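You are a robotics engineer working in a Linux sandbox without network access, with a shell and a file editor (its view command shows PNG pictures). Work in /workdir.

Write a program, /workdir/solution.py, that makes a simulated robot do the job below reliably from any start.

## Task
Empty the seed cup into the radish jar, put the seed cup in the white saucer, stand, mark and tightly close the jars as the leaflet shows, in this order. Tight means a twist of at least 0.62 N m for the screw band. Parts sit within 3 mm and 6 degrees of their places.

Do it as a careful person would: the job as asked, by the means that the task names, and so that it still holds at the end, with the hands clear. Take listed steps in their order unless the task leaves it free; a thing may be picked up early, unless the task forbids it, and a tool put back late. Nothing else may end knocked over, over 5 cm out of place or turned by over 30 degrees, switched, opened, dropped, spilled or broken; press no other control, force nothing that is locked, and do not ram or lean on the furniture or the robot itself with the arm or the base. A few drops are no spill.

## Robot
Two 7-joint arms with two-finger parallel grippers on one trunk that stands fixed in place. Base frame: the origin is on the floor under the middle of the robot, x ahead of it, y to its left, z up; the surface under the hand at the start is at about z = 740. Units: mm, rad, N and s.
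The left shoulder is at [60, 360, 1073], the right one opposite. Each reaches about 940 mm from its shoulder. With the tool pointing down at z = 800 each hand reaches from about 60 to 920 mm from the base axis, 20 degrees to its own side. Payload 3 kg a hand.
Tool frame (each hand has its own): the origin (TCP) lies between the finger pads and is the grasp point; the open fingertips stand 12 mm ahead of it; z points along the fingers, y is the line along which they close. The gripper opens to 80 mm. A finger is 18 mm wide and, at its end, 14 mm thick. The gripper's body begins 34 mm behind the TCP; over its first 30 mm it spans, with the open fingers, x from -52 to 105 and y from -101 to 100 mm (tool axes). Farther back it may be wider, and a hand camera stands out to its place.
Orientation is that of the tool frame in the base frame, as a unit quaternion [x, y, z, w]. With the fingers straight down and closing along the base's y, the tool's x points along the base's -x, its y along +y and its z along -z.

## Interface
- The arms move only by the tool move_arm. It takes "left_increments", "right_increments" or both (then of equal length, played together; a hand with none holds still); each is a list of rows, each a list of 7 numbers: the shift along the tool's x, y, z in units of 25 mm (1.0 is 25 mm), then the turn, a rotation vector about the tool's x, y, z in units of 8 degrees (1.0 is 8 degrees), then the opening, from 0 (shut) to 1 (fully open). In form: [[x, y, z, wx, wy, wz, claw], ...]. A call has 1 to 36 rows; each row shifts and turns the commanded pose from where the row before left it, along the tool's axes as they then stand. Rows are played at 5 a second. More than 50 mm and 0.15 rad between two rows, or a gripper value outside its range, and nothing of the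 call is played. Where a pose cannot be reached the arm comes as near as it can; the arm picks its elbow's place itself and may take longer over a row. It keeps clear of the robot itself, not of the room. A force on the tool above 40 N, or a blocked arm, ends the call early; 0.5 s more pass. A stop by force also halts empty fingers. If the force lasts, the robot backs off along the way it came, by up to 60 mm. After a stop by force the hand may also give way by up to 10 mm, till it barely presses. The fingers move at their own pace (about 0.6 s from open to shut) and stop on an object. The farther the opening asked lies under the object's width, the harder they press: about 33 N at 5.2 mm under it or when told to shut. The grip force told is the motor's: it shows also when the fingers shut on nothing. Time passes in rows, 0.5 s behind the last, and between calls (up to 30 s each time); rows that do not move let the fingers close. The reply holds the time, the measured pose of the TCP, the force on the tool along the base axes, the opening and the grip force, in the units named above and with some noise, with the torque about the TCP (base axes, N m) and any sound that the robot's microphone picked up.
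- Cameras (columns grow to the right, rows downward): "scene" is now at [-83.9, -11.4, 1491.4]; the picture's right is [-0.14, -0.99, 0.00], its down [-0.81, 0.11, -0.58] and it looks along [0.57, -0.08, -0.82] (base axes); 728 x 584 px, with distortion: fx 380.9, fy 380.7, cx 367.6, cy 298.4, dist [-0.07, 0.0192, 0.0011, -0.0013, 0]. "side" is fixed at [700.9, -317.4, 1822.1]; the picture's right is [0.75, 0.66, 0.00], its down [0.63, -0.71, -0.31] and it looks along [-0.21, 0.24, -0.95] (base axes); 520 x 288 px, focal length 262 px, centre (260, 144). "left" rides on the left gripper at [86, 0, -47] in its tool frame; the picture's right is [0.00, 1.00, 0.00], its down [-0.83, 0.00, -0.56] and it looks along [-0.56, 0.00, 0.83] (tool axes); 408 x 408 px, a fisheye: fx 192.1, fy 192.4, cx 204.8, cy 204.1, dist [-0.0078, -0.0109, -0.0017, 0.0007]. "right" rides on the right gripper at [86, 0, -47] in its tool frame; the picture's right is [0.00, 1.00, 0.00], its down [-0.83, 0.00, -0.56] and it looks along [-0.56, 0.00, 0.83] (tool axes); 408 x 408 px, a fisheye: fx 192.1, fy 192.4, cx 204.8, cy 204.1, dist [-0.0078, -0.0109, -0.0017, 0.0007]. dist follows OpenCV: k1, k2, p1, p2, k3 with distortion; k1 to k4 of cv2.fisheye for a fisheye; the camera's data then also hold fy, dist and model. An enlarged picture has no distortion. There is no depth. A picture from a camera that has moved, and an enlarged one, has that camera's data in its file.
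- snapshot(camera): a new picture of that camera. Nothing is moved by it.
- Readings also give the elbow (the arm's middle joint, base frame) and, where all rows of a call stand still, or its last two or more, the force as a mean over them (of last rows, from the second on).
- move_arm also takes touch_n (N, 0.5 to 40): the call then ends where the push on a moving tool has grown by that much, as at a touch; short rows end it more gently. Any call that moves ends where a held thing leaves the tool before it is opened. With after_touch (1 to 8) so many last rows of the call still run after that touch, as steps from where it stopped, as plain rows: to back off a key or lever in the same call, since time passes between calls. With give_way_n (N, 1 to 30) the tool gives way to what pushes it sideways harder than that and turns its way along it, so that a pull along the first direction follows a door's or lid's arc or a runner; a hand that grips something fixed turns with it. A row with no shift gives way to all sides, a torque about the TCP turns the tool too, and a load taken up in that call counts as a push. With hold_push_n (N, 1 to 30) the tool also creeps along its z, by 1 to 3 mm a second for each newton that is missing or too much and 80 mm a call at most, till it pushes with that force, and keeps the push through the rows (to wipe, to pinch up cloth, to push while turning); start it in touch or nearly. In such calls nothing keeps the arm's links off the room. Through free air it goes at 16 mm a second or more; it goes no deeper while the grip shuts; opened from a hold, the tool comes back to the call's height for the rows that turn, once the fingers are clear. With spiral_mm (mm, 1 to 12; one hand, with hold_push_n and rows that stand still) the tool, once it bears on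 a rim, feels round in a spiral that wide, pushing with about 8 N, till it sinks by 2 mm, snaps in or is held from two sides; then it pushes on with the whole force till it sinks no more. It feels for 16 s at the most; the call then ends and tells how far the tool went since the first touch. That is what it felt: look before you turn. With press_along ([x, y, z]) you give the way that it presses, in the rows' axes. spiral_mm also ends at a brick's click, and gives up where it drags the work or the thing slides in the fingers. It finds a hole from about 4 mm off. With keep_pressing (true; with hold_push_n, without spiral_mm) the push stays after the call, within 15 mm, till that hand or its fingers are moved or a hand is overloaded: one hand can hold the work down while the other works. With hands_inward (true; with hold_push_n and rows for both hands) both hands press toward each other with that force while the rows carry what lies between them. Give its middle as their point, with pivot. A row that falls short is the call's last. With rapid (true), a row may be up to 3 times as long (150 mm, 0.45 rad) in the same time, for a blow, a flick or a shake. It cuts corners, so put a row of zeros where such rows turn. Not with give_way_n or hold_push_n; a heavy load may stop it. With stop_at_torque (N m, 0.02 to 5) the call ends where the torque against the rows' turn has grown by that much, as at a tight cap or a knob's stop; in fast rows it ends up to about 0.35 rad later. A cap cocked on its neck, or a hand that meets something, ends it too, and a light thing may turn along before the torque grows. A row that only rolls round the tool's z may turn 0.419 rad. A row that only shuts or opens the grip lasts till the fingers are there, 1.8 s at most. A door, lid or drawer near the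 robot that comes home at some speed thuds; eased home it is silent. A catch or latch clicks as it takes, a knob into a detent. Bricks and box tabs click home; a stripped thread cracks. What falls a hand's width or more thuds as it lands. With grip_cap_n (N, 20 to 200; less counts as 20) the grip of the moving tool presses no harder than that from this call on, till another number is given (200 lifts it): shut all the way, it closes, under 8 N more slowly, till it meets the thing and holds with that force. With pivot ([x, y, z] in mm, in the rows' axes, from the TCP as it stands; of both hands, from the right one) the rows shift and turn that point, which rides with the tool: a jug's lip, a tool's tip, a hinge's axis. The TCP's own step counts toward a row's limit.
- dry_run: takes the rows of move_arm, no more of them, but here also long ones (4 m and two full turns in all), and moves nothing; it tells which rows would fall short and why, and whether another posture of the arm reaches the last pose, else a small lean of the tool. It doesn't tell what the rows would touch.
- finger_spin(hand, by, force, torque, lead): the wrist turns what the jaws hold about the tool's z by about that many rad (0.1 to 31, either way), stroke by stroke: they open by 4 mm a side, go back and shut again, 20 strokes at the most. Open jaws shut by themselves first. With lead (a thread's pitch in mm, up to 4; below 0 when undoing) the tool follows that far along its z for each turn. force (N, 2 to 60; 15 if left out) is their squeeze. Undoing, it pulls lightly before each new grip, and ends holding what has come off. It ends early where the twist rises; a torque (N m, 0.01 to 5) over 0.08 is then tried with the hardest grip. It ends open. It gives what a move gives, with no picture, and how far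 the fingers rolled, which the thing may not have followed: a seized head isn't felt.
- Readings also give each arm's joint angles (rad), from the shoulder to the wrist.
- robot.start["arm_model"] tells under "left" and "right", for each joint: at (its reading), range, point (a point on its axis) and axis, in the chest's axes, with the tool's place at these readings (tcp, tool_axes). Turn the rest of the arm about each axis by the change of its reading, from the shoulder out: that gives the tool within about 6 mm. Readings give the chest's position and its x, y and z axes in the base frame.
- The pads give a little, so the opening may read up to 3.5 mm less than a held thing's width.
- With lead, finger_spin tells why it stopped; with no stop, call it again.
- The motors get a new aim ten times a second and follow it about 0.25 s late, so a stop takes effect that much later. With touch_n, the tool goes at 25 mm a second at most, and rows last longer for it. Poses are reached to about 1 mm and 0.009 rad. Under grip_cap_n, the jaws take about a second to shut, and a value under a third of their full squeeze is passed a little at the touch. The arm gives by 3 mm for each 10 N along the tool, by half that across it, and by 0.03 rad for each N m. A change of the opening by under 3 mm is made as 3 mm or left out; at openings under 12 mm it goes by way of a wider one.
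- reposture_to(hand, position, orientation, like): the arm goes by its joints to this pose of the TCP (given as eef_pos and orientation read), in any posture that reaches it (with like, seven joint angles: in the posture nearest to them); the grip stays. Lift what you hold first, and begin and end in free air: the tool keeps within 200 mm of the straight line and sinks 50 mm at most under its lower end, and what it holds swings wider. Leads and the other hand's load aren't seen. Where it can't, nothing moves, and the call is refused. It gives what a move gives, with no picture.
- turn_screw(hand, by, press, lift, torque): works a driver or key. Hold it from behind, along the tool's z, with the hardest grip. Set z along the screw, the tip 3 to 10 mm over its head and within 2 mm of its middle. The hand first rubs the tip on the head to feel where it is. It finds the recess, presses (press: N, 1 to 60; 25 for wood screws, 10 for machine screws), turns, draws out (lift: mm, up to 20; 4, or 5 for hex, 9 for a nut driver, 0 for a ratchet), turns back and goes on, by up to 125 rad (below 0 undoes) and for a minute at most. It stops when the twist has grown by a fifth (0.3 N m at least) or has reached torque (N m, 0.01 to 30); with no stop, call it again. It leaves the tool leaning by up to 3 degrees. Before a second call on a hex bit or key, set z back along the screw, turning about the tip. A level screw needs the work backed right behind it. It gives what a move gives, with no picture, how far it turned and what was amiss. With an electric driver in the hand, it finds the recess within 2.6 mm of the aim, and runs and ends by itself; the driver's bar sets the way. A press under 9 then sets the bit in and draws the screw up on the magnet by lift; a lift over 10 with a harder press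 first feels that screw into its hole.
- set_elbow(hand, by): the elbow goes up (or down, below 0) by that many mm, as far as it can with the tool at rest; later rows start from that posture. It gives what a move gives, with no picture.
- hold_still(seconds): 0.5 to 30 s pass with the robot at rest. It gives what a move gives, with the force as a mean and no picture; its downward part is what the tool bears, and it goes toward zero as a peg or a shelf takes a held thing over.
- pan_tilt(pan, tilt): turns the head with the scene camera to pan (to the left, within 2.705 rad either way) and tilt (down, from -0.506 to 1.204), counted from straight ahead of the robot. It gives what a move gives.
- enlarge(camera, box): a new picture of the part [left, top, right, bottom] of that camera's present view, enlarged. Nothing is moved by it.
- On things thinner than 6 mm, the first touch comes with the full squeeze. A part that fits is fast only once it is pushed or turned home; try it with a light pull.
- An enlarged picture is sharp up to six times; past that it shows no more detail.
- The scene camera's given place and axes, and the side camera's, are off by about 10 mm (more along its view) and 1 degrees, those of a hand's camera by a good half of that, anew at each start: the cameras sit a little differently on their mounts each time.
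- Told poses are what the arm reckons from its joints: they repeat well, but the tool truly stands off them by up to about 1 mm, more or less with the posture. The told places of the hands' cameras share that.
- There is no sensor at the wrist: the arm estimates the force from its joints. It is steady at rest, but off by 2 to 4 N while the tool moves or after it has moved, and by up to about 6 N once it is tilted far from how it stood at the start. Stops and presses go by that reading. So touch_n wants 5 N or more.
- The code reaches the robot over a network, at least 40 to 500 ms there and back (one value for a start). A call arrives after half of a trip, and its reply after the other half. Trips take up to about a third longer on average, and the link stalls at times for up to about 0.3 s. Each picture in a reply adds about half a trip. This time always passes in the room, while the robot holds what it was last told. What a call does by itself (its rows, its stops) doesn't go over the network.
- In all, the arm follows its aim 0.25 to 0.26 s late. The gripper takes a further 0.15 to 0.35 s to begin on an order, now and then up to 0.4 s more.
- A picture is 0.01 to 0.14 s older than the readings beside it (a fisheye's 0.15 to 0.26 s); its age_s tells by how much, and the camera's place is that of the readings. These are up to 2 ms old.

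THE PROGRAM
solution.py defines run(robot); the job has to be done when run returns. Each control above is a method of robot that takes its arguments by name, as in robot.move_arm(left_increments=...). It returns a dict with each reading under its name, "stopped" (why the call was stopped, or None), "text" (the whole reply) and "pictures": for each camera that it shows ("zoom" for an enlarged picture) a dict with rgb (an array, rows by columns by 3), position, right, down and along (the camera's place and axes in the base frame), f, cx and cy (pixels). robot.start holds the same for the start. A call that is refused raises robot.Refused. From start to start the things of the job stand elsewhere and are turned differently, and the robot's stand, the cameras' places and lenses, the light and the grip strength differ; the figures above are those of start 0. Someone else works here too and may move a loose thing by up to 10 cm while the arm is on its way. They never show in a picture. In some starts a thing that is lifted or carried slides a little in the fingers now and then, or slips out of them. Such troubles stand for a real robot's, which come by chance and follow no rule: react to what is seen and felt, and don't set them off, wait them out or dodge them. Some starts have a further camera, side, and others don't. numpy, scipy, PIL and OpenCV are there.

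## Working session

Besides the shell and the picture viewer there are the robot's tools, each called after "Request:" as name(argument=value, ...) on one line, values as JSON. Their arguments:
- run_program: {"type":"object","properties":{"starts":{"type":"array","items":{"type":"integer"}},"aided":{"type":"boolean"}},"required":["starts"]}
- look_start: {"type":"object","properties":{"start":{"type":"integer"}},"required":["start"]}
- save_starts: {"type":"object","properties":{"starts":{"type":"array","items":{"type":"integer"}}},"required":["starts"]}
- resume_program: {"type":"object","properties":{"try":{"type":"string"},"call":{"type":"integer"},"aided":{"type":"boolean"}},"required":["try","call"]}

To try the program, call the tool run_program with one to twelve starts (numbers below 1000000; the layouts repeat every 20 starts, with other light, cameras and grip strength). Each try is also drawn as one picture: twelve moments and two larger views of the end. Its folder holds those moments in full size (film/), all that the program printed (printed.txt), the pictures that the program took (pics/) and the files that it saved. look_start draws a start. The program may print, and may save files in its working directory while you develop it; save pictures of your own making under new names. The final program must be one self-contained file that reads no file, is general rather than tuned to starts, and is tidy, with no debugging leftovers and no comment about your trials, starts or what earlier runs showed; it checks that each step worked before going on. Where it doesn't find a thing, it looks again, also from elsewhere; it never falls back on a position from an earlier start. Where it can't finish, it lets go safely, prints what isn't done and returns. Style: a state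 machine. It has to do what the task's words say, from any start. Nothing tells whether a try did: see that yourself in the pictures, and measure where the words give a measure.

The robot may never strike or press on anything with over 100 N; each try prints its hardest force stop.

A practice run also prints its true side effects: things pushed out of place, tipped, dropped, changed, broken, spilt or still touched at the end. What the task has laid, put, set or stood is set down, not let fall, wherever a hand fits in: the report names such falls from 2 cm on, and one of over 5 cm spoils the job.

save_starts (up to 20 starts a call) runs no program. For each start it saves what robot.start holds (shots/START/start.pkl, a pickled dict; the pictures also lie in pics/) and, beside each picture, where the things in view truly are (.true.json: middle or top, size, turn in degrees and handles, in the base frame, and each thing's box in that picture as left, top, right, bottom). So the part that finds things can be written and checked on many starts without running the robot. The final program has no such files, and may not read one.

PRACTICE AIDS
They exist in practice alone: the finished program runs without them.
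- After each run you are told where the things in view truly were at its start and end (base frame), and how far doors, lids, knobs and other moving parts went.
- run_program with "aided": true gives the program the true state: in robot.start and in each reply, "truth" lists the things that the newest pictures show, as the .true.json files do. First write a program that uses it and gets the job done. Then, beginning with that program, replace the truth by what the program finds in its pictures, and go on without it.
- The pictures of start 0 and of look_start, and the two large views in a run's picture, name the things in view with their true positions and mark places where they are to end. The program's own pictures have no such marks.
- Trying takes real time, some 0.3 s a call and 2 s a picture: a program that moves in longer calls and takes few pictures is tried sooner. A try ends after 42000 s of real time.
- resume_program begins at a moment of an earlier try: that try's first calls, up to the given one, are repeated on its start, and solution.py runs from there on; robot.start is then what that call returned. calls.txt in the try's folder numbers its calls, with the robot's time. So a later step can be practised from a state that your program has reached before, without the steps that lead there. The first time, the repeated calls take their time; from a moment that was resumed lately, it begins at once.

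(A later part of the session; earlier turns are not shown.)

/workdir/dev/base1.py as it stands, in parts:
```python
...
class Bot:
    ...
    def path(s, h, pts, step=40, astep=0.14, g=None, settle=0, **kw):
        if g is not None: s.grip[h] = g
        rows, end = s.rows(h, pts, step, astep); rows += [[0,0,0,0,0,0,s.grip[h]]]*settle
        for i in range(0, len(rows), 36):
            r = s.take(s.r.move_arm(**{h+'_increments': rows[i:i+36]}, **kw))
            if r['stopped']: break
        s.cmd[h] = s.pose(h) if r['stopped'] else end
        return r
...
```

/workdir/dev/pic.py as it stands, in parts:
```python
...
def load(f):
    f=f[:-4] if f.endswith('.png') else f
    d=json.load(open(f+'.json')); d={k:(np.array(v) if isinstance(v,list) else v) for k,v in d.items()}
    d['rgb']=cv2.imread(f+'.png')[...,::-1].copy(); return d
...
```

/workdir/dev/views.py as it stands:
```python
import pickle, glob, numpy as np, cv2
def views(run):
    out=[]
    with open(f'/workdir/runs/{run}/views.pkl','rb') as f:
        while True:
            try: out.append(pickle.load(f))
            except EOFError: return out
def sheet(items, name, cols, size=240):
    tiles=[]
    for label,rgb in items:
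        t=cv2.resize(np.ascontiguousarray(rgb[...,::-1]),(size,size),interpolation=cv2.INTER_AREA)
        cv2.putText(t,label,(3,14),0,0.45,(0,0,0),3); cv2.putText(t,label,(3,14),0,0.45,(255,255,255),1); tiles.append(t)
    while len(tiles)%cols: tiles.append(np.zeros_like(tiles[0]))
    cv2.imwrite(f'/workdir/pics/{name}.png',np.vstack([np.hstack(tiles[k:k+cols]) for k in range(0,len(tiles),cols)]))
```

```bash
cd /workdir && for r in runs/019_* runs/020_* runs/034_*; do grep -B3 -A4 "^Trying.*left the tool" $r/log.txt | grep -E "took|sight|Trying" | sed -E 's/the (left|right) hand was stopped in//; s/\(.*tool.*//; s/ h [0-9]+ aside [0-9]+//; s/moved.*tilt/tilt/; s/own.*//' | cut -c1-70 | tr '\n' '|' | sed "s/^/${r: -2} /"; echo; done | grep -v '^$'; python3 - <<'E'
import pickle,numpy as np,sys
sys.path.insert(0,'dev')
from views import sheet
o=pickle.load(open('runs/035_start69/lying.pkl','rb'))
im=lambda v:np.clip(np.exp(v['logs'])-6,0,255).astype(np.uint8)
sheet([('head',im(o[0]['head'][0]))]+[('hand',im(v)) for v in o[0]['views']],'m',3,430)
E
```

```text
46 Trying to bring the stand within reach:  row 5 |[177 347s]   sight jar score 0.91 [579.4 264. ] tilt 0|[186 358s]   sight jar score 0.91 [579.6 264. ] tilt 0|[196 374s]    took radish jar yaw 45 |Trying to stand the radish jar:  row 5 |[207 399s]   sight jar score 0.90 [579.1 265.3] tilt 0|[213 406s]   sight jar score 0.43 [583.  257.6] tilt 0|[216 410s]   sight jar score 0.91 [579.2 265.4] tilt 0|[692 1157s]   sight band score 0.81 [ 689.8 -411.2] tilt 0|[697 1163s]    took band yaw 60 |Trying to put a band on the lentil jar:  row 14 |[708 1182s]   sight band score 0.79 [ 660.9 -299. ] tilt 0|[714 1192s]   sight band score 0.77 [ 662.  -298.5] tilt 0|[719 1199s]    took band yaw 15 |
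47 [602 1236s]    took band yaw 105 |Trying to put a band on the lentil jar:  row 9 |[614 1256s]   sight band score 0.81 [ 601.1 -388.6] tilt 0|[620 1267s]   sight band score 0.77 [ 602.4 -389.1] tilt 0|[625 1274s]    took band yaw 30 |
48 Trying to stand the mung jar:  row 1 |[357 714s]   sight jar score 0.81 [697.8  34.7] tilt 0|[360 718s]   sight jar score 0.89 [698.   34.9] tilt 0|Trying to stand the mung jar: the mung jar has moved|
53 Trying to bring the stand within reach:  row 4 |Trying to bring the stand within reach:  row 5 |[157 377s]   sight jar score 0.86 [718.2 182. ] tilt 0|
58 [427 685s]   sight band score 0.84 [ 766.3 -346.5] tilt 0|[432 690s]    took band yaw 120 |Trying to put a band on the lentil jar:  row 6 |[458 722s]   sight band score 0.87 [ 766.8 -348.3] tilt 0|
59 [626 998s]   sight closed jar score 0.66 [640.8 -44.1] tilt 0|[631 1004s]    took mung closed jar yaw 105 |Trying to tighten the mung jar:  row 4 |[644 1022s]   sight closed jar score 0.84 [639.5 -45. ] tilt 0|[649 1028s]   sight closed jar score 0.68 [639.8 -44.2] tilt 0|[654 1033s]    took mung closed jar yaw 105 |
69 Trying to bring the stand within reach:  row 7 |[134 314s]   sight jar score 0.81 [495.5  76.7] tilt 0|[139 321s]   sight label score 0.75 [495.6  77.1] tilt 0|[144 328s]    took radish jar yaw -135 |Trying to stand the radish jar:  row 3 |[155 354s]   sight jar score 0.38 [541.7 425.7] tilt 0|Trying to stand the radish jar: no jar is seen where it was|
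```

View /workdir/pics/m.png

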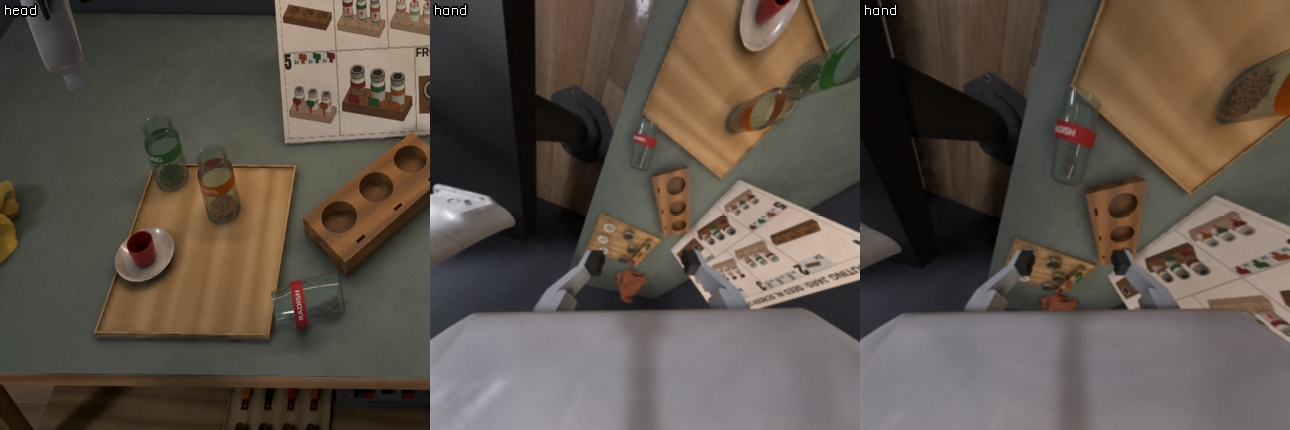

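```bash
cd /workdir; wc -l src/*.py; cat src/10_head.py src/20_arm.py src/30_things.py
```

```text
   76 src/10_head.py
  192 src/20_arm.py
  104 src/30_things.py
  217 src/40_see.py
   74 src/50_plan.py
  148 src/60_scene.py
  298 src/70_work.py
  469 src/80_job.py
 1578 total
"""Sprouting jars: pour the seed, then stand, mark and tightly close the three jars.

Lengths are in mm and angles in degrees, in the base frame. A pose of a hand is
(x, y, z, yaw, lean): at yaw 0 and lean 0 the fingers point down and the hand's camera
is on the robot's side; a positive lean swings the fingers away from the camera's side.
"""
import copy
from functools import partial
from itertools import islice, product

import cv2
import numpy as np
from scipy.ndimage import map_coordinates
from scipy.optimize import least_squares, minimize
from scipy.spatial.transform import Rotation

TABLE = 740.0


class Trouble(Exception):
    """A step did not work."""


def first(items):
    return next(iter(items), None)


def heading(angle):
    """Level unit vectors (x, y) at these angles."""
    angle = np.radians(angle)
    return np.stack([np.cos(angle), np.sin(angle)], -1)


def bearing(vector):
    return np.degrees(np.arctan2(vector[1], vector[0]))


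def wrap(angle, period=360.0):
    return (angle + period / 2) % period - period / 2


def tool_axes(yaw, lean):
    """Rotation matrices of the tool frame."""
    yaw, lean = np.broadcast_arrays(np.radians(yaw), np.radians(lean))
    cy, sy, cl, sl = np.cos(yaw), np.sin(yaw), np.cos(lean), np.sin(lean)
    rows = [[-cy * cl, -sy, cy * sl], [-sy * cl, cy, sy * sl], [-sl, 0 * cy, -cl]]
    return np.stack([np.stack(row, -1) for row in rows], -2)


def pose(xy, z, yaw, lean=0.0):
    """Poses from their parts, which may be arrays."""
    xy = np.asarray(xy, float)
    return np.stack(np.broadcast_arrays(xy[..., 0], xy[..., 1], z, yaw, lean), -1).astype(float)


def lifted(xy, z):
    return pose(xy, z, 0)[..., :3]


def at_height(poses, z):
    poses = np.array(poses, float)
    poses[..., 2] = z
    return poses


def subdivide(ways, step, turn):
    """Evenly spaced poses along ways (way, corner, 5), without the first corner."""
    parts = []
    for k in range(ways.shape[1] - 1):
        leg = ways[:, k + 1] - ways[:, k]
        count = max(np.linalg.norm(leg[:, :3], axis=1).max() / step,
                    np.linalg.norm(leg[:, 3:], axis=1).max() / turn, 1.0)
        share = np.linspace(0, 1, int(np.ceil(count)) + 1)[1:]
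        parts.append(ways[:, k, None] + share[:, None] * leg[:, None])
    return np.concatenate(parts, 1)


# ---------------------------------------------------------------- arms and hands

# Joint angles at a hand's home. With the elbow out, the wrist is freer to lean the hand forward.
ELBOW_UP = np.array([0, -0.36, -0.09, 2.32, -0.03, 1.18, -1.11])
ELBOW_OUT = np.array([0.7, -0.48, -0.68, 2.31, -0.32, 1.23, -0.87])


class Arm:
    """Kinematics of one arm, to foresee how it will follow a way."""

    def __init__(self, start, name):
        model = start["arm_model"][name]
        chest = np.array(start["chest axes"], float).T
        origin = np.array(start["chest position"], float)
        self.rest = np.array(model["at"], float)
        self.limits = np.array(model["range"], float)
        self.limits[3, 0] = 0.68  # keeps the elbow from straightening
        self.points = np.array(model["point"]) @ chest.T + origin
        self.axes = np.array(model["axis"]) @ chest.T
        self.axes /= np.linalg.norm(self.axes, axis=1)[:, None]
        self.tcp = chest @ model["tcp"] + origin
        self.tool = chest @ np.array(model["tool_axes"]).T
        self.skews = [np.cross(np.eye(3), axis) for axis in self.axes]

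    def forward(self, joints):
        """TCP, tool axes, joint points and joint axes for rows of joint angles."""
        turn, shift = np.tile(np.eye(3), (len(joints), 1, 1)), np.zeros((len(joints), 3))
        points, axes = [], []
        for point, axis, skew, angle in zip(self.points, self.axes, self.skews, (joints - self.rest).T):
            points.append(turn @ point + shift)
            axes.append(turn @ axis)
            angle = angle[:, None, None]
            turn = turn @ (np.eye(3) + np.sin(angle) * skew + (1 - np.cos(angle)) * (skew @ skew))
            shift = points[-1] - turn @ point
        return turn @ self.tcp + shift, turn @ self.tool, np.stack(points, 1), np.stack(axes, 1)

    def follow(self, joints, poses):
        """Follows poses (way, step, 5) by the least joint motion.

        Gives the joint angles, the wrist's and the elbow's places and the miss at each step.
        """
        joints = np.tile(joints, (len(poses), 1)).astype(float)
        track, links, misses = [], [], []
        for goal in poses.transpose(1, 0, 2):
            wanted = tool_axes(goal[:, 3], goal[:, 4])
            for _ in range(3):
                tcp, tool, points, axes = self.forward(joints)
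                twist = np.cross(tool, wanted, axis=1).sum(2) / 2
                error = np.hstack([(goal[:, :3] - tcp) / 1000, twist])
                jac = np.concatenate([np.cross(axes, (tcp[:, None] - points) / 1000), axes], 2)
                gram = jac.transpose(0, 2, 1) @ jac + 1e-4 * np.eye(6)
                joints = joints + np.clip(jac @ np.linalg.solve(gram, error[..., None]), -0.3, 0.3)[..., 0]
            track.append(joints)
            links.append(points[:, [5, 3]])
            misses.append(1000 * np.linalg.norm(error[:, :3], axis=1))
        return np.stack(track, 1), np.stack(links, 1), np.stack(misses, 1)

    def stretch(self, poses):
        """Least distance from the shoulder to the wrist at these poses (719 at full stretch)."""
        along = tool_axes(poses[..., 3], poses[..., 4])[..., 2]
        reach = poses[..., :3] - 207 * along - self.points[1]
        axial = (reach * along).sum(-1)
        return np.hypot(axial, np.sqrt((reach ** 2).sum(-1) - axial ** 2) - 88)


class Hand:
    """Moves one hand along ways of poses and keeps its readings."""

    def __init__(self, robot, name):
        self.robot, self.name = robot, name
        self.side = 1 if name == "left" else -1
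        self.arm = Arm(robot.start, name)
        self.opening = 80.0
        self.held, self.origin = None, None  # the load, and the pose at which it was gripped
        self.hang, self.width = 0.0, 0.0  # how far the load hangs under the TCP, and the gap on it
        self.mount = np.zeros(6)
        self.home = pose((500, 400 * self.side), 1120, -60 * self.side)
        self.yaws = -60 * self.side + np.arange(-210.0, 211, 15)
        self.read(robot.start)
        self.aim_at, self.aim_axes = self.at, self.axes
        self.goal = pose(self.at[:2], self.at[2], bearing(self.axes[:, 1]) - 90)
        self.lens = robot.start["pictures"][name]
        self.lens_axes = np.array([self.lens[k] for k in ("right", "down", "along")]) @ self.axes
        self.lens_told = (self.lens["position"] - self.at) @ self.axes

    @property
    def lens_at(self):
        """The camera's place in the tool frame."""
        return self.lens_told + self.mount[:3] @ self.lens_axes

    def look(self, points):
        """An enlarged picture that shows these points."""
        lens = self.lens
        seen = ((points - self.at) @ self.axes - self.lens_at) @ self.lens_axes.T
        aside = np.linalg.norm(seen[:, :2], axis=1, keepdims=True)
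        pixels = [lens["cx"], lens["cy"]] + lens["f"] * np.arctan2(aside, seen[:, 2:]) * seen[:, :2] / aside
        frame = np.clip([pixels.min(0), pixels.max(0)], 0, lens["rgb"].shape[1::-1])
        reply = self.robot.enlarge(camera=self.name, box=[int(v) for v in frame.ravel()])
        return View(reply["pictures"]["zoom"]).corrected(self.mount)

    def look_at(self, xy, z, span):
        """An enlarged picture of a level disc round a place."""
        return self.look(lifted(xy + span * heading(np.arange(0, 360, 30)), z))

    def unload(self):
        """Gives up the load."""
        thing, self.held, self.hang = self.held, None, 0.0
        return thing

    def strayed(self):
        """Whether the arm stands otherwise than if it had come straight from its home."""
        track = self.arm.follow(ELBOW_UP, subdivide(np.array([[self.home, self.goal]]), 25, 8))[0]
        return np.abs(track[0, -1] - self.joints).max() > 0.6

    def read(self, reply):
        self.at = np.array(reply[self.name + "_eef_pos"], float)
        self.axes = Rotation.from_quat(reply[self.name + "_orientation"]).as_matrix()
        self.joints = np.array(reply[self.name + "_joint angles"], float)
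        self.force = np.array(reply[self.name + "_contact_force"], float)
        self.moment = np.array(reply[self.name + "_moment"], float)
        self.gap = float(reply[self.name + "_finger_gap"])
        self.reply = reply

    def sync(self):
        """Takes the measured pose for the one that the next rows start from."""
        self.aim_at, self.aim_axes = self.at, self.axes
        yaw = self.goal[3] + wrap(bearing(self.axes[:, 1]) - 90 - self.goal[3])
        self.goal = pose(self.at[:2], self.at[2], yaw, np.degrees(np.arctan2(-self.axes[2, 0], -self.axes[2, 2])))

    def play(self, rows, **options):
        rows = [[float(v) for v in row] + [float(np.clip(self.opening / 80, 0, 1))] for row in rows]
        self.read(self.robot.move_arm(**{self.name + "_increments": rows}, **options))
        return self.reply["stopped"]

    def move(self, *corners, step=40.0, turn=8.0, **options):
        """Goes through the corners; tells why it stopped early, if it did."""
        poses = subdivide(np.array([[self.goal, *corners]], float), step, turn)[0]
        for part in np.array_split(poses, int(np.ceil(len(poses) / 36))):
            rows = []
            for place, axes in zip(part[:, :3], tool_axes(part[:, 3], part[:, 4])):
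                twist = Rotation.from_matrix(self.aim_axes.T @ axes).as_rotvec(degrees=True)
                rows.append([*(self.aim_axes.T @ (place - self.aim_at) / 25), *(twist / 8)])
                self.aim_at, self.aim_axes = place, axes
            self.goal = part[-1]
            stopped = self.play(rows, **options)
            if stopped or "out of reach" in self.reply["text"]:
                self.sync()
                return stopped or "out of reach"
        return None

    def go(self, *corners, **options):
        """Goes through the corners, where nothing should be in the way."""
        stopped = self.move(*corners, **options)
        if stopped:
            raise Trouble(f"the {self.name} hand was {stopped}")

    def reposture(self, goal, joints):
        """Goes to a pose by the joints, into the posture nearest to these angles."""
        orientation = Rotation.from_matrix(tool_axes(*goal[3:])).as_quat()
        self.read(self.robot.reposture_to(hand=self.name, position=goal[:3].tolist(), orientation=orientation.tolist(),
                                          like=joints.tolist()))
        self.sync()

    def roll(self, angle, rate=20.0, **options):
        """Turns about the fingers' axis, clockwise as seen from behind them."""
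        count = int(np.ceil(abs(angle) / rate))
        self.aim_axes = self.aim_axes @ Rotation.from_euler("z", angle, degrees=True).as_matrix()
        self.goal = self.goal - [0, 0, 0, angle, 0]
        stopped = self.play([[0, 0, 0, 0, 0, angle / count / 8]] * count, **options)
        if stopped or "hold_push_n" in options:
            self.sync()
        return stopped

    def rest(self, rows=3):
        self.play([[0] * 6] * rows)

    def jaws(self, opening, **options):
        self.opening = opening
        self.play([[0] * 6], **options)

    def trim(self, goal):
        """Goes to a pose in free air and corrects it by its measured error."""
        self.go(goal, step=20)
        for gain in (0.8, 0.5):
            wanted = tool_axes(goal[3], goal[4])
            shift = goal[:3] - self.at
            twist = Rotation.from_matrix(self.axes.T @ wanted).as_rotvec(degrees=True)
            if np.linalg.norm(shift) < 0.4 and np.linalg.norm(twist) < 0.3:
                break
            self.play([[*(gain * wanted.T @ shift / 25), *(gain * twist / 8)]])


# ---------------------------------------------------------------- the things of the job

SEEDS = ("radish", "mung", "lentil")  # from left to right, seen from the stand's slots
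BOARD_FLOOR, BOARD_RIM = TABLE + 6, TABLE + 10
STAND_TOP, WELL_FLOOR, RACK_TOP = TABLE + 34, TABLE + 12, TABLE + 28
HEIGHT = {"jar": 105, "closed jar": 114, "cup": 34, "saucer": 15, "screen": 13, "band": 20, "marker": 48, "stand": 34}
RADIUS = {"jar": 29, "closed jar": 29, "cup": 20, "saucer": 46.5, "screen": 24.5, "band": 28}
WELL_DEPTH = STAND_TOP - WELL_FLOOR
LABEL_TOP = 76.5  # over a jar's foot
WELL_RADIUS, WELL_PITCH = 30.25, 86
STAND_HALF = np.array([56.0, 132.0])
BOARD_HALF = np.array([155.0, 135.0])


class Thing:
    """Something on the table. Its own x axis (at the angle turn) points away from its front."""

    def __init__(self, kind, xy=(0, 0), turn=0.0, seed=None):
        self.kind, self.seed = kind, seed
        self.xy, self.turn, self.foot = np.array(xy, float), turn, TABLE
        self.seen = None  # where the head's camera has seen it, till a hand's camera measures it
        self.measured, self.placed = False, False

    def __str__(self):
        return f"{self.seed} {self.kind}" if self.seed else self.kind

    @property
    def top(self):
        return self.foot + HEIGHT[self.kind]

    def rests_at(self, xy, foot):
        self.xy, self.foot, self.seen, self.measured = np.array(xy), foot, None, True

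    def spot(self, back, left):
        """The place of a point given in the thing's own axes."""
        return self.xy + back * heading(self.turn) + left * heading(self.turn + 90)

    def own(self, xy):
        """Places in the thing's own axes."""
        return (xy - self.xy) @ heading(np.array([self.turn, self.turn + 90])).T

    def well(self, seed):
        return self.spot(14, WELL_PITCH * (1 - SEEDS.index(seed)))

    def slot(self, seed):
        return self.spot(-42, WELL_PITCH * (1 - SEEDS.index(seed)))

    def blocks(self):
        """Upright blocks (x, y, turn, half depth, half width, rounding, top) that enclose it."""
        def block(back, left, depth, width, top):
            return (*self.spot(back, left), self.turn, depth, width, 0, top)

        if self.kind in RADIUS:
            return [(*self.xy, 0, 0, 0, RADIUS[self.kind], self.top)]
        if self.kind == "marker":
            return [block(0, 0, 2, 22, self.top)]
        if self.kind == "stand":
            return [block(0, 0, *STAND_HALF, STAND_TOP)]
        if self.kind == "leaflet":
            return [block(95, 0, 95 - 16 * k, 212, TABLE + 53 * (k + 1)) for k in range(5)]
        depth, width = BOARD_HALF
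        rims = [block(s * (depth - 2), 0, 2, width, BOARD_RIM) for s in (1, -1)]
        rims += [block(0, s * (width - 2), depth, 2, BOARD_RIM) for s in (1, -1)]
        rack = [block(100, 0, 11, 110, RACK_TOP)] if self.kind == "band board" else []
        return [block(0, 0, depth, width, BOARD_FLOOR)] + rims + rack


def ring(radius, start=0, end=360):
    """Points and normals along an arc."""
    normals = heading(np.linspace(start, end, int(radius * (end - start) / 60) + 4, endpoint=False))
    return radius * normals, normals


def line(start, end):
    """Points and normals along a line."""
    start, end = np.array(start, float), np.array(end, float)
    points = np.linspace(start, end, int(np.linalg.norm(end - start)) + 2)
    return points, np.tile(heading(bearing(end - start) - 90), (len(points), 1))


def box(depth, width):
    """Points and normals round a rectangle with these half sides."""
    corners = [(depth, -width), (depth, width), (-depth, width), (-depth, -width)]
    return joined(line(corners[k - 1], corners[k]) for k in range(4))


def joined(outlines):
    return tuple(np.vstack(part) for part in zip(*outlines))


def laid(outline, xy=(0, 0), turn=0.0, scale=1.0):
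    axes = heading(np.array([turn, turn + 90]))
    return scale * outline[0] @ axes + xy, outline[1] @ axes


def in_a_row(outline, back):
    """An outline repeated at the stand's three stations."""
    return joined(laid(outline, (back, WELL_PITCH * k)) for k in (1, 0, -1))


SLOT_VIEW = box(2.5, 8.5)
STAND_VIEW = joined([in_a_row(ring(WELL_RADIUS), 14), in_a_row(SLOT_VIEW, -42), box(*STAND_HALF)])
```

```bash
cd /workdir; cat src/40_see.py src/50_plan.py
```

```text
# ---------------------------------------------------------------- pictures

def soft(value, edge, width):
    """0 below the edge and 1 above it, with a ramp of this width."""
    return np.clip((value - edge) / width + 0.5, 0, 1)


class View:
    """A picture without distortion and its camera."""

    def __init__(self, picture):
        self.at = np.array(picture["position"], float)
        self.axes = np.array([picture[k] for k in ("right", "down", "along")], float)
        self.f, self.centre = float(picture["f"]), np.array([picture["cx"], picture["cy"]], float)
        self.logs = cv2.GaussianBlur(np.log(picture["rgb"].astype(np.float32) + 6), (0, 0), 0.6)

    def corrected(self, mount):
        """The same view from a camera that is shifted (mm) and turned (degrees) on its mount."""
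        view = copy.copy(self)
        view.at = self.at + mount[:3] @ self.axes
        view.axes = Rotation.from_rotvec(mount[3:], degrees=True).as_matrix() @ self.axes
        return view

    def without_shading(self):
        """The same view with nothing but its colours, so that shadows show no edges."""
        view = copy.copy(self)
        view.logs = (self.logs - self.logs.mean(-1, keepdims=True)) / 2
        return view

    def project(self, points):
        seen = (points - self.at) @ self.axes.T
        return self.centre + self.f * seen[..., :2] / np.maximum(seen[..., 2:], 1e-3)

    def meet(self, pixels, z):
        """Where the rays through these pixels meet a level plane."""
        rays = (pixels - self.centre) / self.f @ self.axes[:2] + self.axes[2]
        return self.at[:2] + rays[..., :2] * (z - self.at[2]) / rays[..., 2:]

    def sample(self, points):
        """Logarithms of the colours at a 2-d array of points; NaN outside the picture."""
        return cv2.remap(self.logs, self.project(points).astype(np.float32), None, cv2.INTER_LINEAR,
                         borderMode=cv2.BORDER_CONSTANT, borderValue=(np.nan,) * 3)


def tones(logs):
    """Redness, yellowness and brightness."""
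    return np.stack([logs[..., 0] - logs[..., 1], logs[..., 1] - logs[..., 2], logs.mean(-1)], -1)


def paint(tone, name):
    """How well tones, taken against the table's, match a colour: 0 to 1."""
    red, yellow, bright = np.moveaxis(tone, -1, 0)
    if name == "radish":
        return soft(red - yellow, 0.7, 0.4)
    if name == "mung":
        return soft(-red, 0.22, 0.2) * soft(yellow, 0.22, 0.2)
    if name == "lentil":
        return soft(red, 0.4, 0.15) * soft(red + yellow, 0.98, 0.25) * soft(yellow - red, -0.22, 0.2)
    if name == "wood":
        return soft(red, 0.15, 0.1) * soft(yellow, 0.14, 0.1) * soft(-red, -0.7, 0.2)
    if name == "white":
        return soft(bright, 0.15, 0.3) * soft(-yellow, -0.15, 0.1) * soft(red, 0.03, 0.06) * soft(-red, -0.3, 0.1)
    if name == "dark":
        return soft(-bright, 0.5, 0.6) * soft(-red, -0.8, 0.2)
    return soft(-abs(red), -0.1, 0.08) * soft(-abs(yellow), -0.15, 0.1)


class Chart:
    """Views laid flat on level planes, where outlines and colours are looked for."""

    def __init__(self, views, low, high, cell):
        self.views, self.cell = views, cell
        self.xy = np.stack(np.meshgrid(*(np.arange(a, b, cell) for a, b in zip(low, high)), indexing="ij"), -1)
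        self.table = np.zeros(3, np.float32)
        self.layers, self.edge_layers, self.paints = {}, {}, {}

    def layer(self, z):
        if z not in self.layers:
            points = lifted(self.xy, z)
            logs = np.full(points.shape, np.nan, np.float32)
            for view in self.views:
                logs = np.where(np.isnan(logs), view.sample(points), logs)
            self.layers[z] = logs
        return self.layers[z]

    def edges(self, z):
        """Edge directions as doubled angles, of strength 0 to 1."""
        if z not in self.edge_layers:
            gx, gy = (np.nan_to_num(cv2.Sobel(self.layer(z), cv2.CV_32F, k, 1 - k, scale=1 / 8)) for k in (0, 1))
            power = (gx ** 2 + gy ** 2).sum(-1) + 0.04 ** 2
            self.edge_layers[z] = [cv2.GaussianBlur(part.sum(-1) / power, (0, 0), 0.8)
                                   for part in (gx ** 2 - gy ** 2, 2 * gx * gy)]
        return self.edge_layers[z]

    def gather(self, values, points, weights=1.0):
        """For each place, the mean of the values at the points round it."""
        half = int(np.abs(points).max() / self.cell) + 2
        kernel = np.zeros((2 * half + 1,) * 2, np.float32)
        np.add.at(kernel, tuple(np.round(points / self.cell).astype(int).T + half), weights / len(points))
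        return cv2.filter2D(values, -1, kernel, borderType=cv2.BORDER_CONSTANT)

    def outline(self, z, outline):
        points, (nx, ny) = outline[0], outline[1].T
        along, across = self.edges(z)
        return self.gather(along, points, nx ** 2 - ny ** 2) + self.gather(across, points, 2 * nx * ny)

    def colour(self, z, name, outline):
        if (z, name) not in self.paints:
            values = np.nan_to_num(paint(tones(self.layer(z)) - self.table, name)).astype(np.float32)
            if name in SEEDS:  # fill in the lettering
                values = cv2.morphologyEx(values, cv2.MORPH_CLOSE, np.ones((5, 5), np.uint8))
            self.paints[z, name] = values
        return self.gather(self.paints[z, name], outline[0])

    def near(self, xy, radius):
        return np.linalg.norm(self.xy - xy, axis=-1) < radius

    def peak(self, scores):
        """The best score and its place."""
        best = np.unravel_index(np.argmax(scores), scores.shape)
        return float(scores[best]), self.xy[best].copy()

    def best_turn(self, scoring, turns):
        """The best score, place and turn."""
        return max(((*self.peak(scoring(turn)), turn) for turn in turns), key=lambda found: found[0])


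class Survey(Chart):
    """Finds the things roughly, in pictures taken from the robot's side."""

    def __init__(self, views):
        super().__init__(views, (330, -620), (1040, 620), 2.0)
        tone = tones(self.layer(TABLE))[(self.xy[..., 0] > 430) & (self.xy[..., 0] < 850)]
        tone = tone[~np.isnan(tone[:, 0])]
        low, high = np.percentile(tone[:, 0], [10, 35])
        self.table = np.median(tone[(tone[:, 0] >= low) & (tone[:, 0] <= high)], axis=0)

    def board(self, side):
        def scoring(turn):
            rim, inside, outside = (laid(box(*(BOARD_HALF + d)), turn=turn) for d in (-1, -10, 10))
            scores = (self.outline(BOARD_RIM, rim) + self.colour(BOARD_RIM, "wood", inside)
                      - self.colour(BOARD_RIM, "wood", outside))
            return np.where(self.xy[..., 1] * side > 120, scores, 0)

        turn = self.best_turn(scoring, np.arange(-28.0, 29, 4))[2]
        return self.best_turn(scoring, turn + np.arange(-3.0, 3.1, 1))

    def leaflet(self):
        def scoring(turn):
            foot, inside, outside = (laid(line((d, -205), (d, 205)), turn=turn) for d in (0, 12, -12))
            beside = laid(joined(line((20, s * 235), (90, s * 245)) for s in (1, -1)), turn=turn)
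            return (self.outline(TABLE, foot) / 2 + self.colour(TABLE, "white", inside)
                    - self.colour(TABLE, "white", outside) - self.colour(TABLE, "white", beside) / 2)

        return self.best_turn(scoring, np.arange(-24.0, 25, 3))

    def stand(self):
        def scoring(turn):
            sizes = [self.outline(STAND_TOP, laid(STAND_VIEW, turn=turn, scale=scale)) for scale in (0.97, 1.0, 1.03)]
            return 2 * np.max(sizes, axis=0) + self.colour(STAND_TOP, "wood", laid(box(*(STAND_HALF - 6)), turn=turn)) / 2

        turn = self.best_turn(scoring, np.arange(-180.0, 180, 4))[2]
        return self.best_turn(scoring, turn + np.add.outer([0, 180], np.arange(-3.0, 3.1, 1)).ravel())

    def scores(self, kind, foot, seed=None):
        """How much each place looks like a thing of this kind with its foot at this height."""
        top = foot + HEIGHT[kind]
        if kind == "saucer":
            return self.outline(top, ring(46.5)) + self.colour(top, "white", joined(map(ring, (15, 30, 40))))
        if kind == "screen":
            return (self.outline(top, ring(24.5)) + self.outline(top, ring(17.9)) / 2
                    + self.colour(top, "white", ring(21)) - self.colour(top, "white", ring(32))
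                    - 2 * self.colour(top, "dark", ring(13)))
        if kind == "band":
            return (self.outline(top, ring(28)) + self.outline(top, ring(19))
                    + self.colour(top, "dark", ring(13, -60, 60)) / 2 - self.colour(top, "white", ring(12)))
        if kind == "cup":
            return (self.outline(top, ring(20)) / 2 + self.colour(top, "radish", ring(18))
                    + self.colour(top - 20, "radish", ring(19, 130, 230)) / 2 - self.colour(top, "radish", ring(30, -80, 80)))
        if kind == "marker":
            face, beside = line((0, -19), (0, 19)), joined(line((0, s * 27), (0, s * 36)) for s in (1, -1))
            return (sum(self.colour(top - d, seed, face) for d in (3, 21)) + self.colour(top - 12, seed, face) / 2
                    - self.colour(top - 12, seed, beside) - self.colour(top + 8, seed, face))
        front = ring(29, 110, 250)
        label = sum(self.colour(foot + z, seed, front) for z in (55, 62, 69)) / 3
        mouth = self.outline(top, ring(23 if kind == "jar" else 28))
        return 2 * label - sum(self.colour(foot + z, seed, front) for z in (44, 79)) / 2 + mouth / 2


class Closeup(Chart):
    """Measures one outline exactly, in a picture taken from straight above it."""

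    def __init__(self, view, xy, span, cell=0.4):
        super().__init__([view], xy - span, xy + span, cell)
        self.middle = xy

    def fit(self, z, outline, turn, within):
        """Score, place, turn and scale of the outline, which lies near the middle."""
        def scoring(scale):
            scores = self.outline(z, laid(outline, turn=turn or 0.0, scale=scale))
            return np.where(self.near(self.middle, within), scores, -1)

        _, xy, scale = self.best_turn(scoring, np.arange(0.94, 1.07, 0.02))
        fields = [cv2.GaussianBlur(field, (0, 0), 0.8) for field in self.edges(z)]

        def misfit(guess):
            points, normals = laid(outline, guess[:2], 0.0 if turn is None else guess[3], guess[2])
            cells = ((points - self.xy[0, 0]) / self.cell).T
            along, across = (map_coordinates(field, cells, order=1) for field in fields)
            return -np.mean(along * (normals[:, 0] ** 2 - normals[:, 1] ** 2) + across * 2 * normals.prod(1))

        start = np.array([*xy, scale, turn or 0.0])
        simplex = np.vstack([start, start + np.diag([0.4, 0.4, 0.01, 1.5])])
        best = minimize(misfit, start, method="Nelder-Mead", options={"initial_simplex": simplex, "xatol": 0.01})
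        return -best.fun, best.x[:2], None if turn is None else best.x[3], best.x[2]


# ---------------------------------------------------------------- ways that touch nothing

CARRY = 905.0  # height of the TCP at which the fingers clear everything but the leaflet
SURROUNDINGS = [(700, y, 0, 400, 200, 0, TABLE + 60) for y in (-780, 780)] + [(700, 0, 0, 900, 900, 0, TABLE)]


def lattice(xs, ys, zs):
    return np.stack(np.meshgrid(xs, ys, zs), -1).reshape(-1, 3)


def hand_shape(opening):
    """Points on the hand, in the tool frame."""
    across = np.linspace(-102, 102, 15)
    parts = [lattice([0], across, [-34]), lattice([-52, -40], [-25, 0, 25], [-44, -63, -82]),
             lattice([68, 87, 106], [-14, 0, 14], [-32, -50, -68]), lattice([45, 70], [0], [-90])]
    parts += [lattice([-x, x], across, [z]) for x, z in ((19, -34), (23, -58), (28, -84), (32, -110))]
    parts += [lifted(45 * heading(np.arange(0, 360, 30)), z) for z in (-110, -165)]
    parts += [lifted(90 * heading(np.arange(-96, 97, 24)), z) for z in (-120, -165)]
    for side in (1, -1):
        parts.append(lattice([-9, 0, 9], side * (opening / 2 + np.array([0, 7, 14])), [12, 0]))
        parts.append(lattice([-11, 11], side * (opening / 2 + np.array([10, 27])), [-16, -28]))
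    return np.vstack(parts)


def room(points, blocks):
    """Distance of points from the blocks. Heights are known better and count threefold."""
    least = np.full(points.shape[:-1], np.inf, np.float32)
    x, y, z = np.moveaxis(points.astype(np.float32), -1, 0)
    for bx, by, turn, depth, width, rounding, top in blocks:
        near = 3 * (z - top) < 60
        (c, s), dx, dy = heading(turn), x[near] - bx, y[near] - by
        aside = np.hypot(np.maximum(abs(c * dx + s * dy) - depth, 0), np.maximum(abs(c * dy - s * dx) - width, 0))
        least[near] = np.minimum(least[near], np.maximum(aside - rounding, 3 * (z[near] - top)))
    return np.minimum(least, 60)


def hand_room(poses, shape, blocks):
    points = np.einsum("...ij,pj->...pi", tool_axes(poses[..., 3], poses[..., 4]), shape)
    return room(points + poses[..., None, :3], blocks).min(-1)


def routes(start, *goals, height=CARRY):
    """Ways from a pose up, across and down to the first goals, and on through the others."""
    goals = np.broadcast_arrays(*(np.atleast_2d(goal) for goal in goals))
    starts = np.broadcast_to(start, goals[0].shape)
    over = [at_height(end, np.maximum(end[:, 2], height)) for end in (starts, goals[0])]
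    return np.stack([starts, *over, *goals], 1)


def rank_ways(arm, joints, ways, costs, shape, blocks, margin=5.0, reserve=0.1):
    """The ways that the arm can follow without touching anything, with their last joints, best first."""
    costs = costs + np.abs(np.diff(ways[..., 3:], axis=1)).sum((1, 2)) / 150
    stretch = arm.stretch(ways).max(1)
    clear = hand_room(ways[:, 3:], shape, blocks).min(1)
    costs = costs + np.maximum(stretch - 670, 0) / 15 + np.maximum(24 - clear, 0) / 5
    order = [k for k in np.argsort(costs) if stretch[k] < 708 and clear[k] > margin]
    for start in range(0, len(order), 16):
        batch = np.array(order[start:start + 16])
        poses = subdivide(ways[batch], 25, 8)
        track, links, miss = arm.follow(joints, poses)
        spare = np.minimum(track - arm.limits[:, 0], arm.limits[:, 1] - track).min((1, 2))
        jump = np.abs(np.diff(track, axis=1)).max((1, 2))
        forearm = links[:, :, :1] + np.linspace(0, 0.6, 4)[:, None] * np.diff(links, axis=2)
        forearm = forearm[..., None, :] + 60 * np.vstack([np.eye(3), -np.eye(3)])
        away = np.linalg.norm(poses[..., :3] - ways[batch, :1, :3], axis=2) > 60
        clear = np.where(away, hand_room(poses, shape, blocks), 60).min(1)
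        good = (spare > reserve) & (jump < 0.6) & (miss.max(1) < 3) & (clear > margin)
        good &= room(forearm, blocks).min((1, 2, 3)) > 10
        total = costs[batch] + 5 * np.maximum(0.4 - spare, 0) + 6 * np.maximum(jump - 0.2, 0)
        for k in np.argsort(total):
            if good[k]:
                yield ways[batch[k]], track[k, -1]
```

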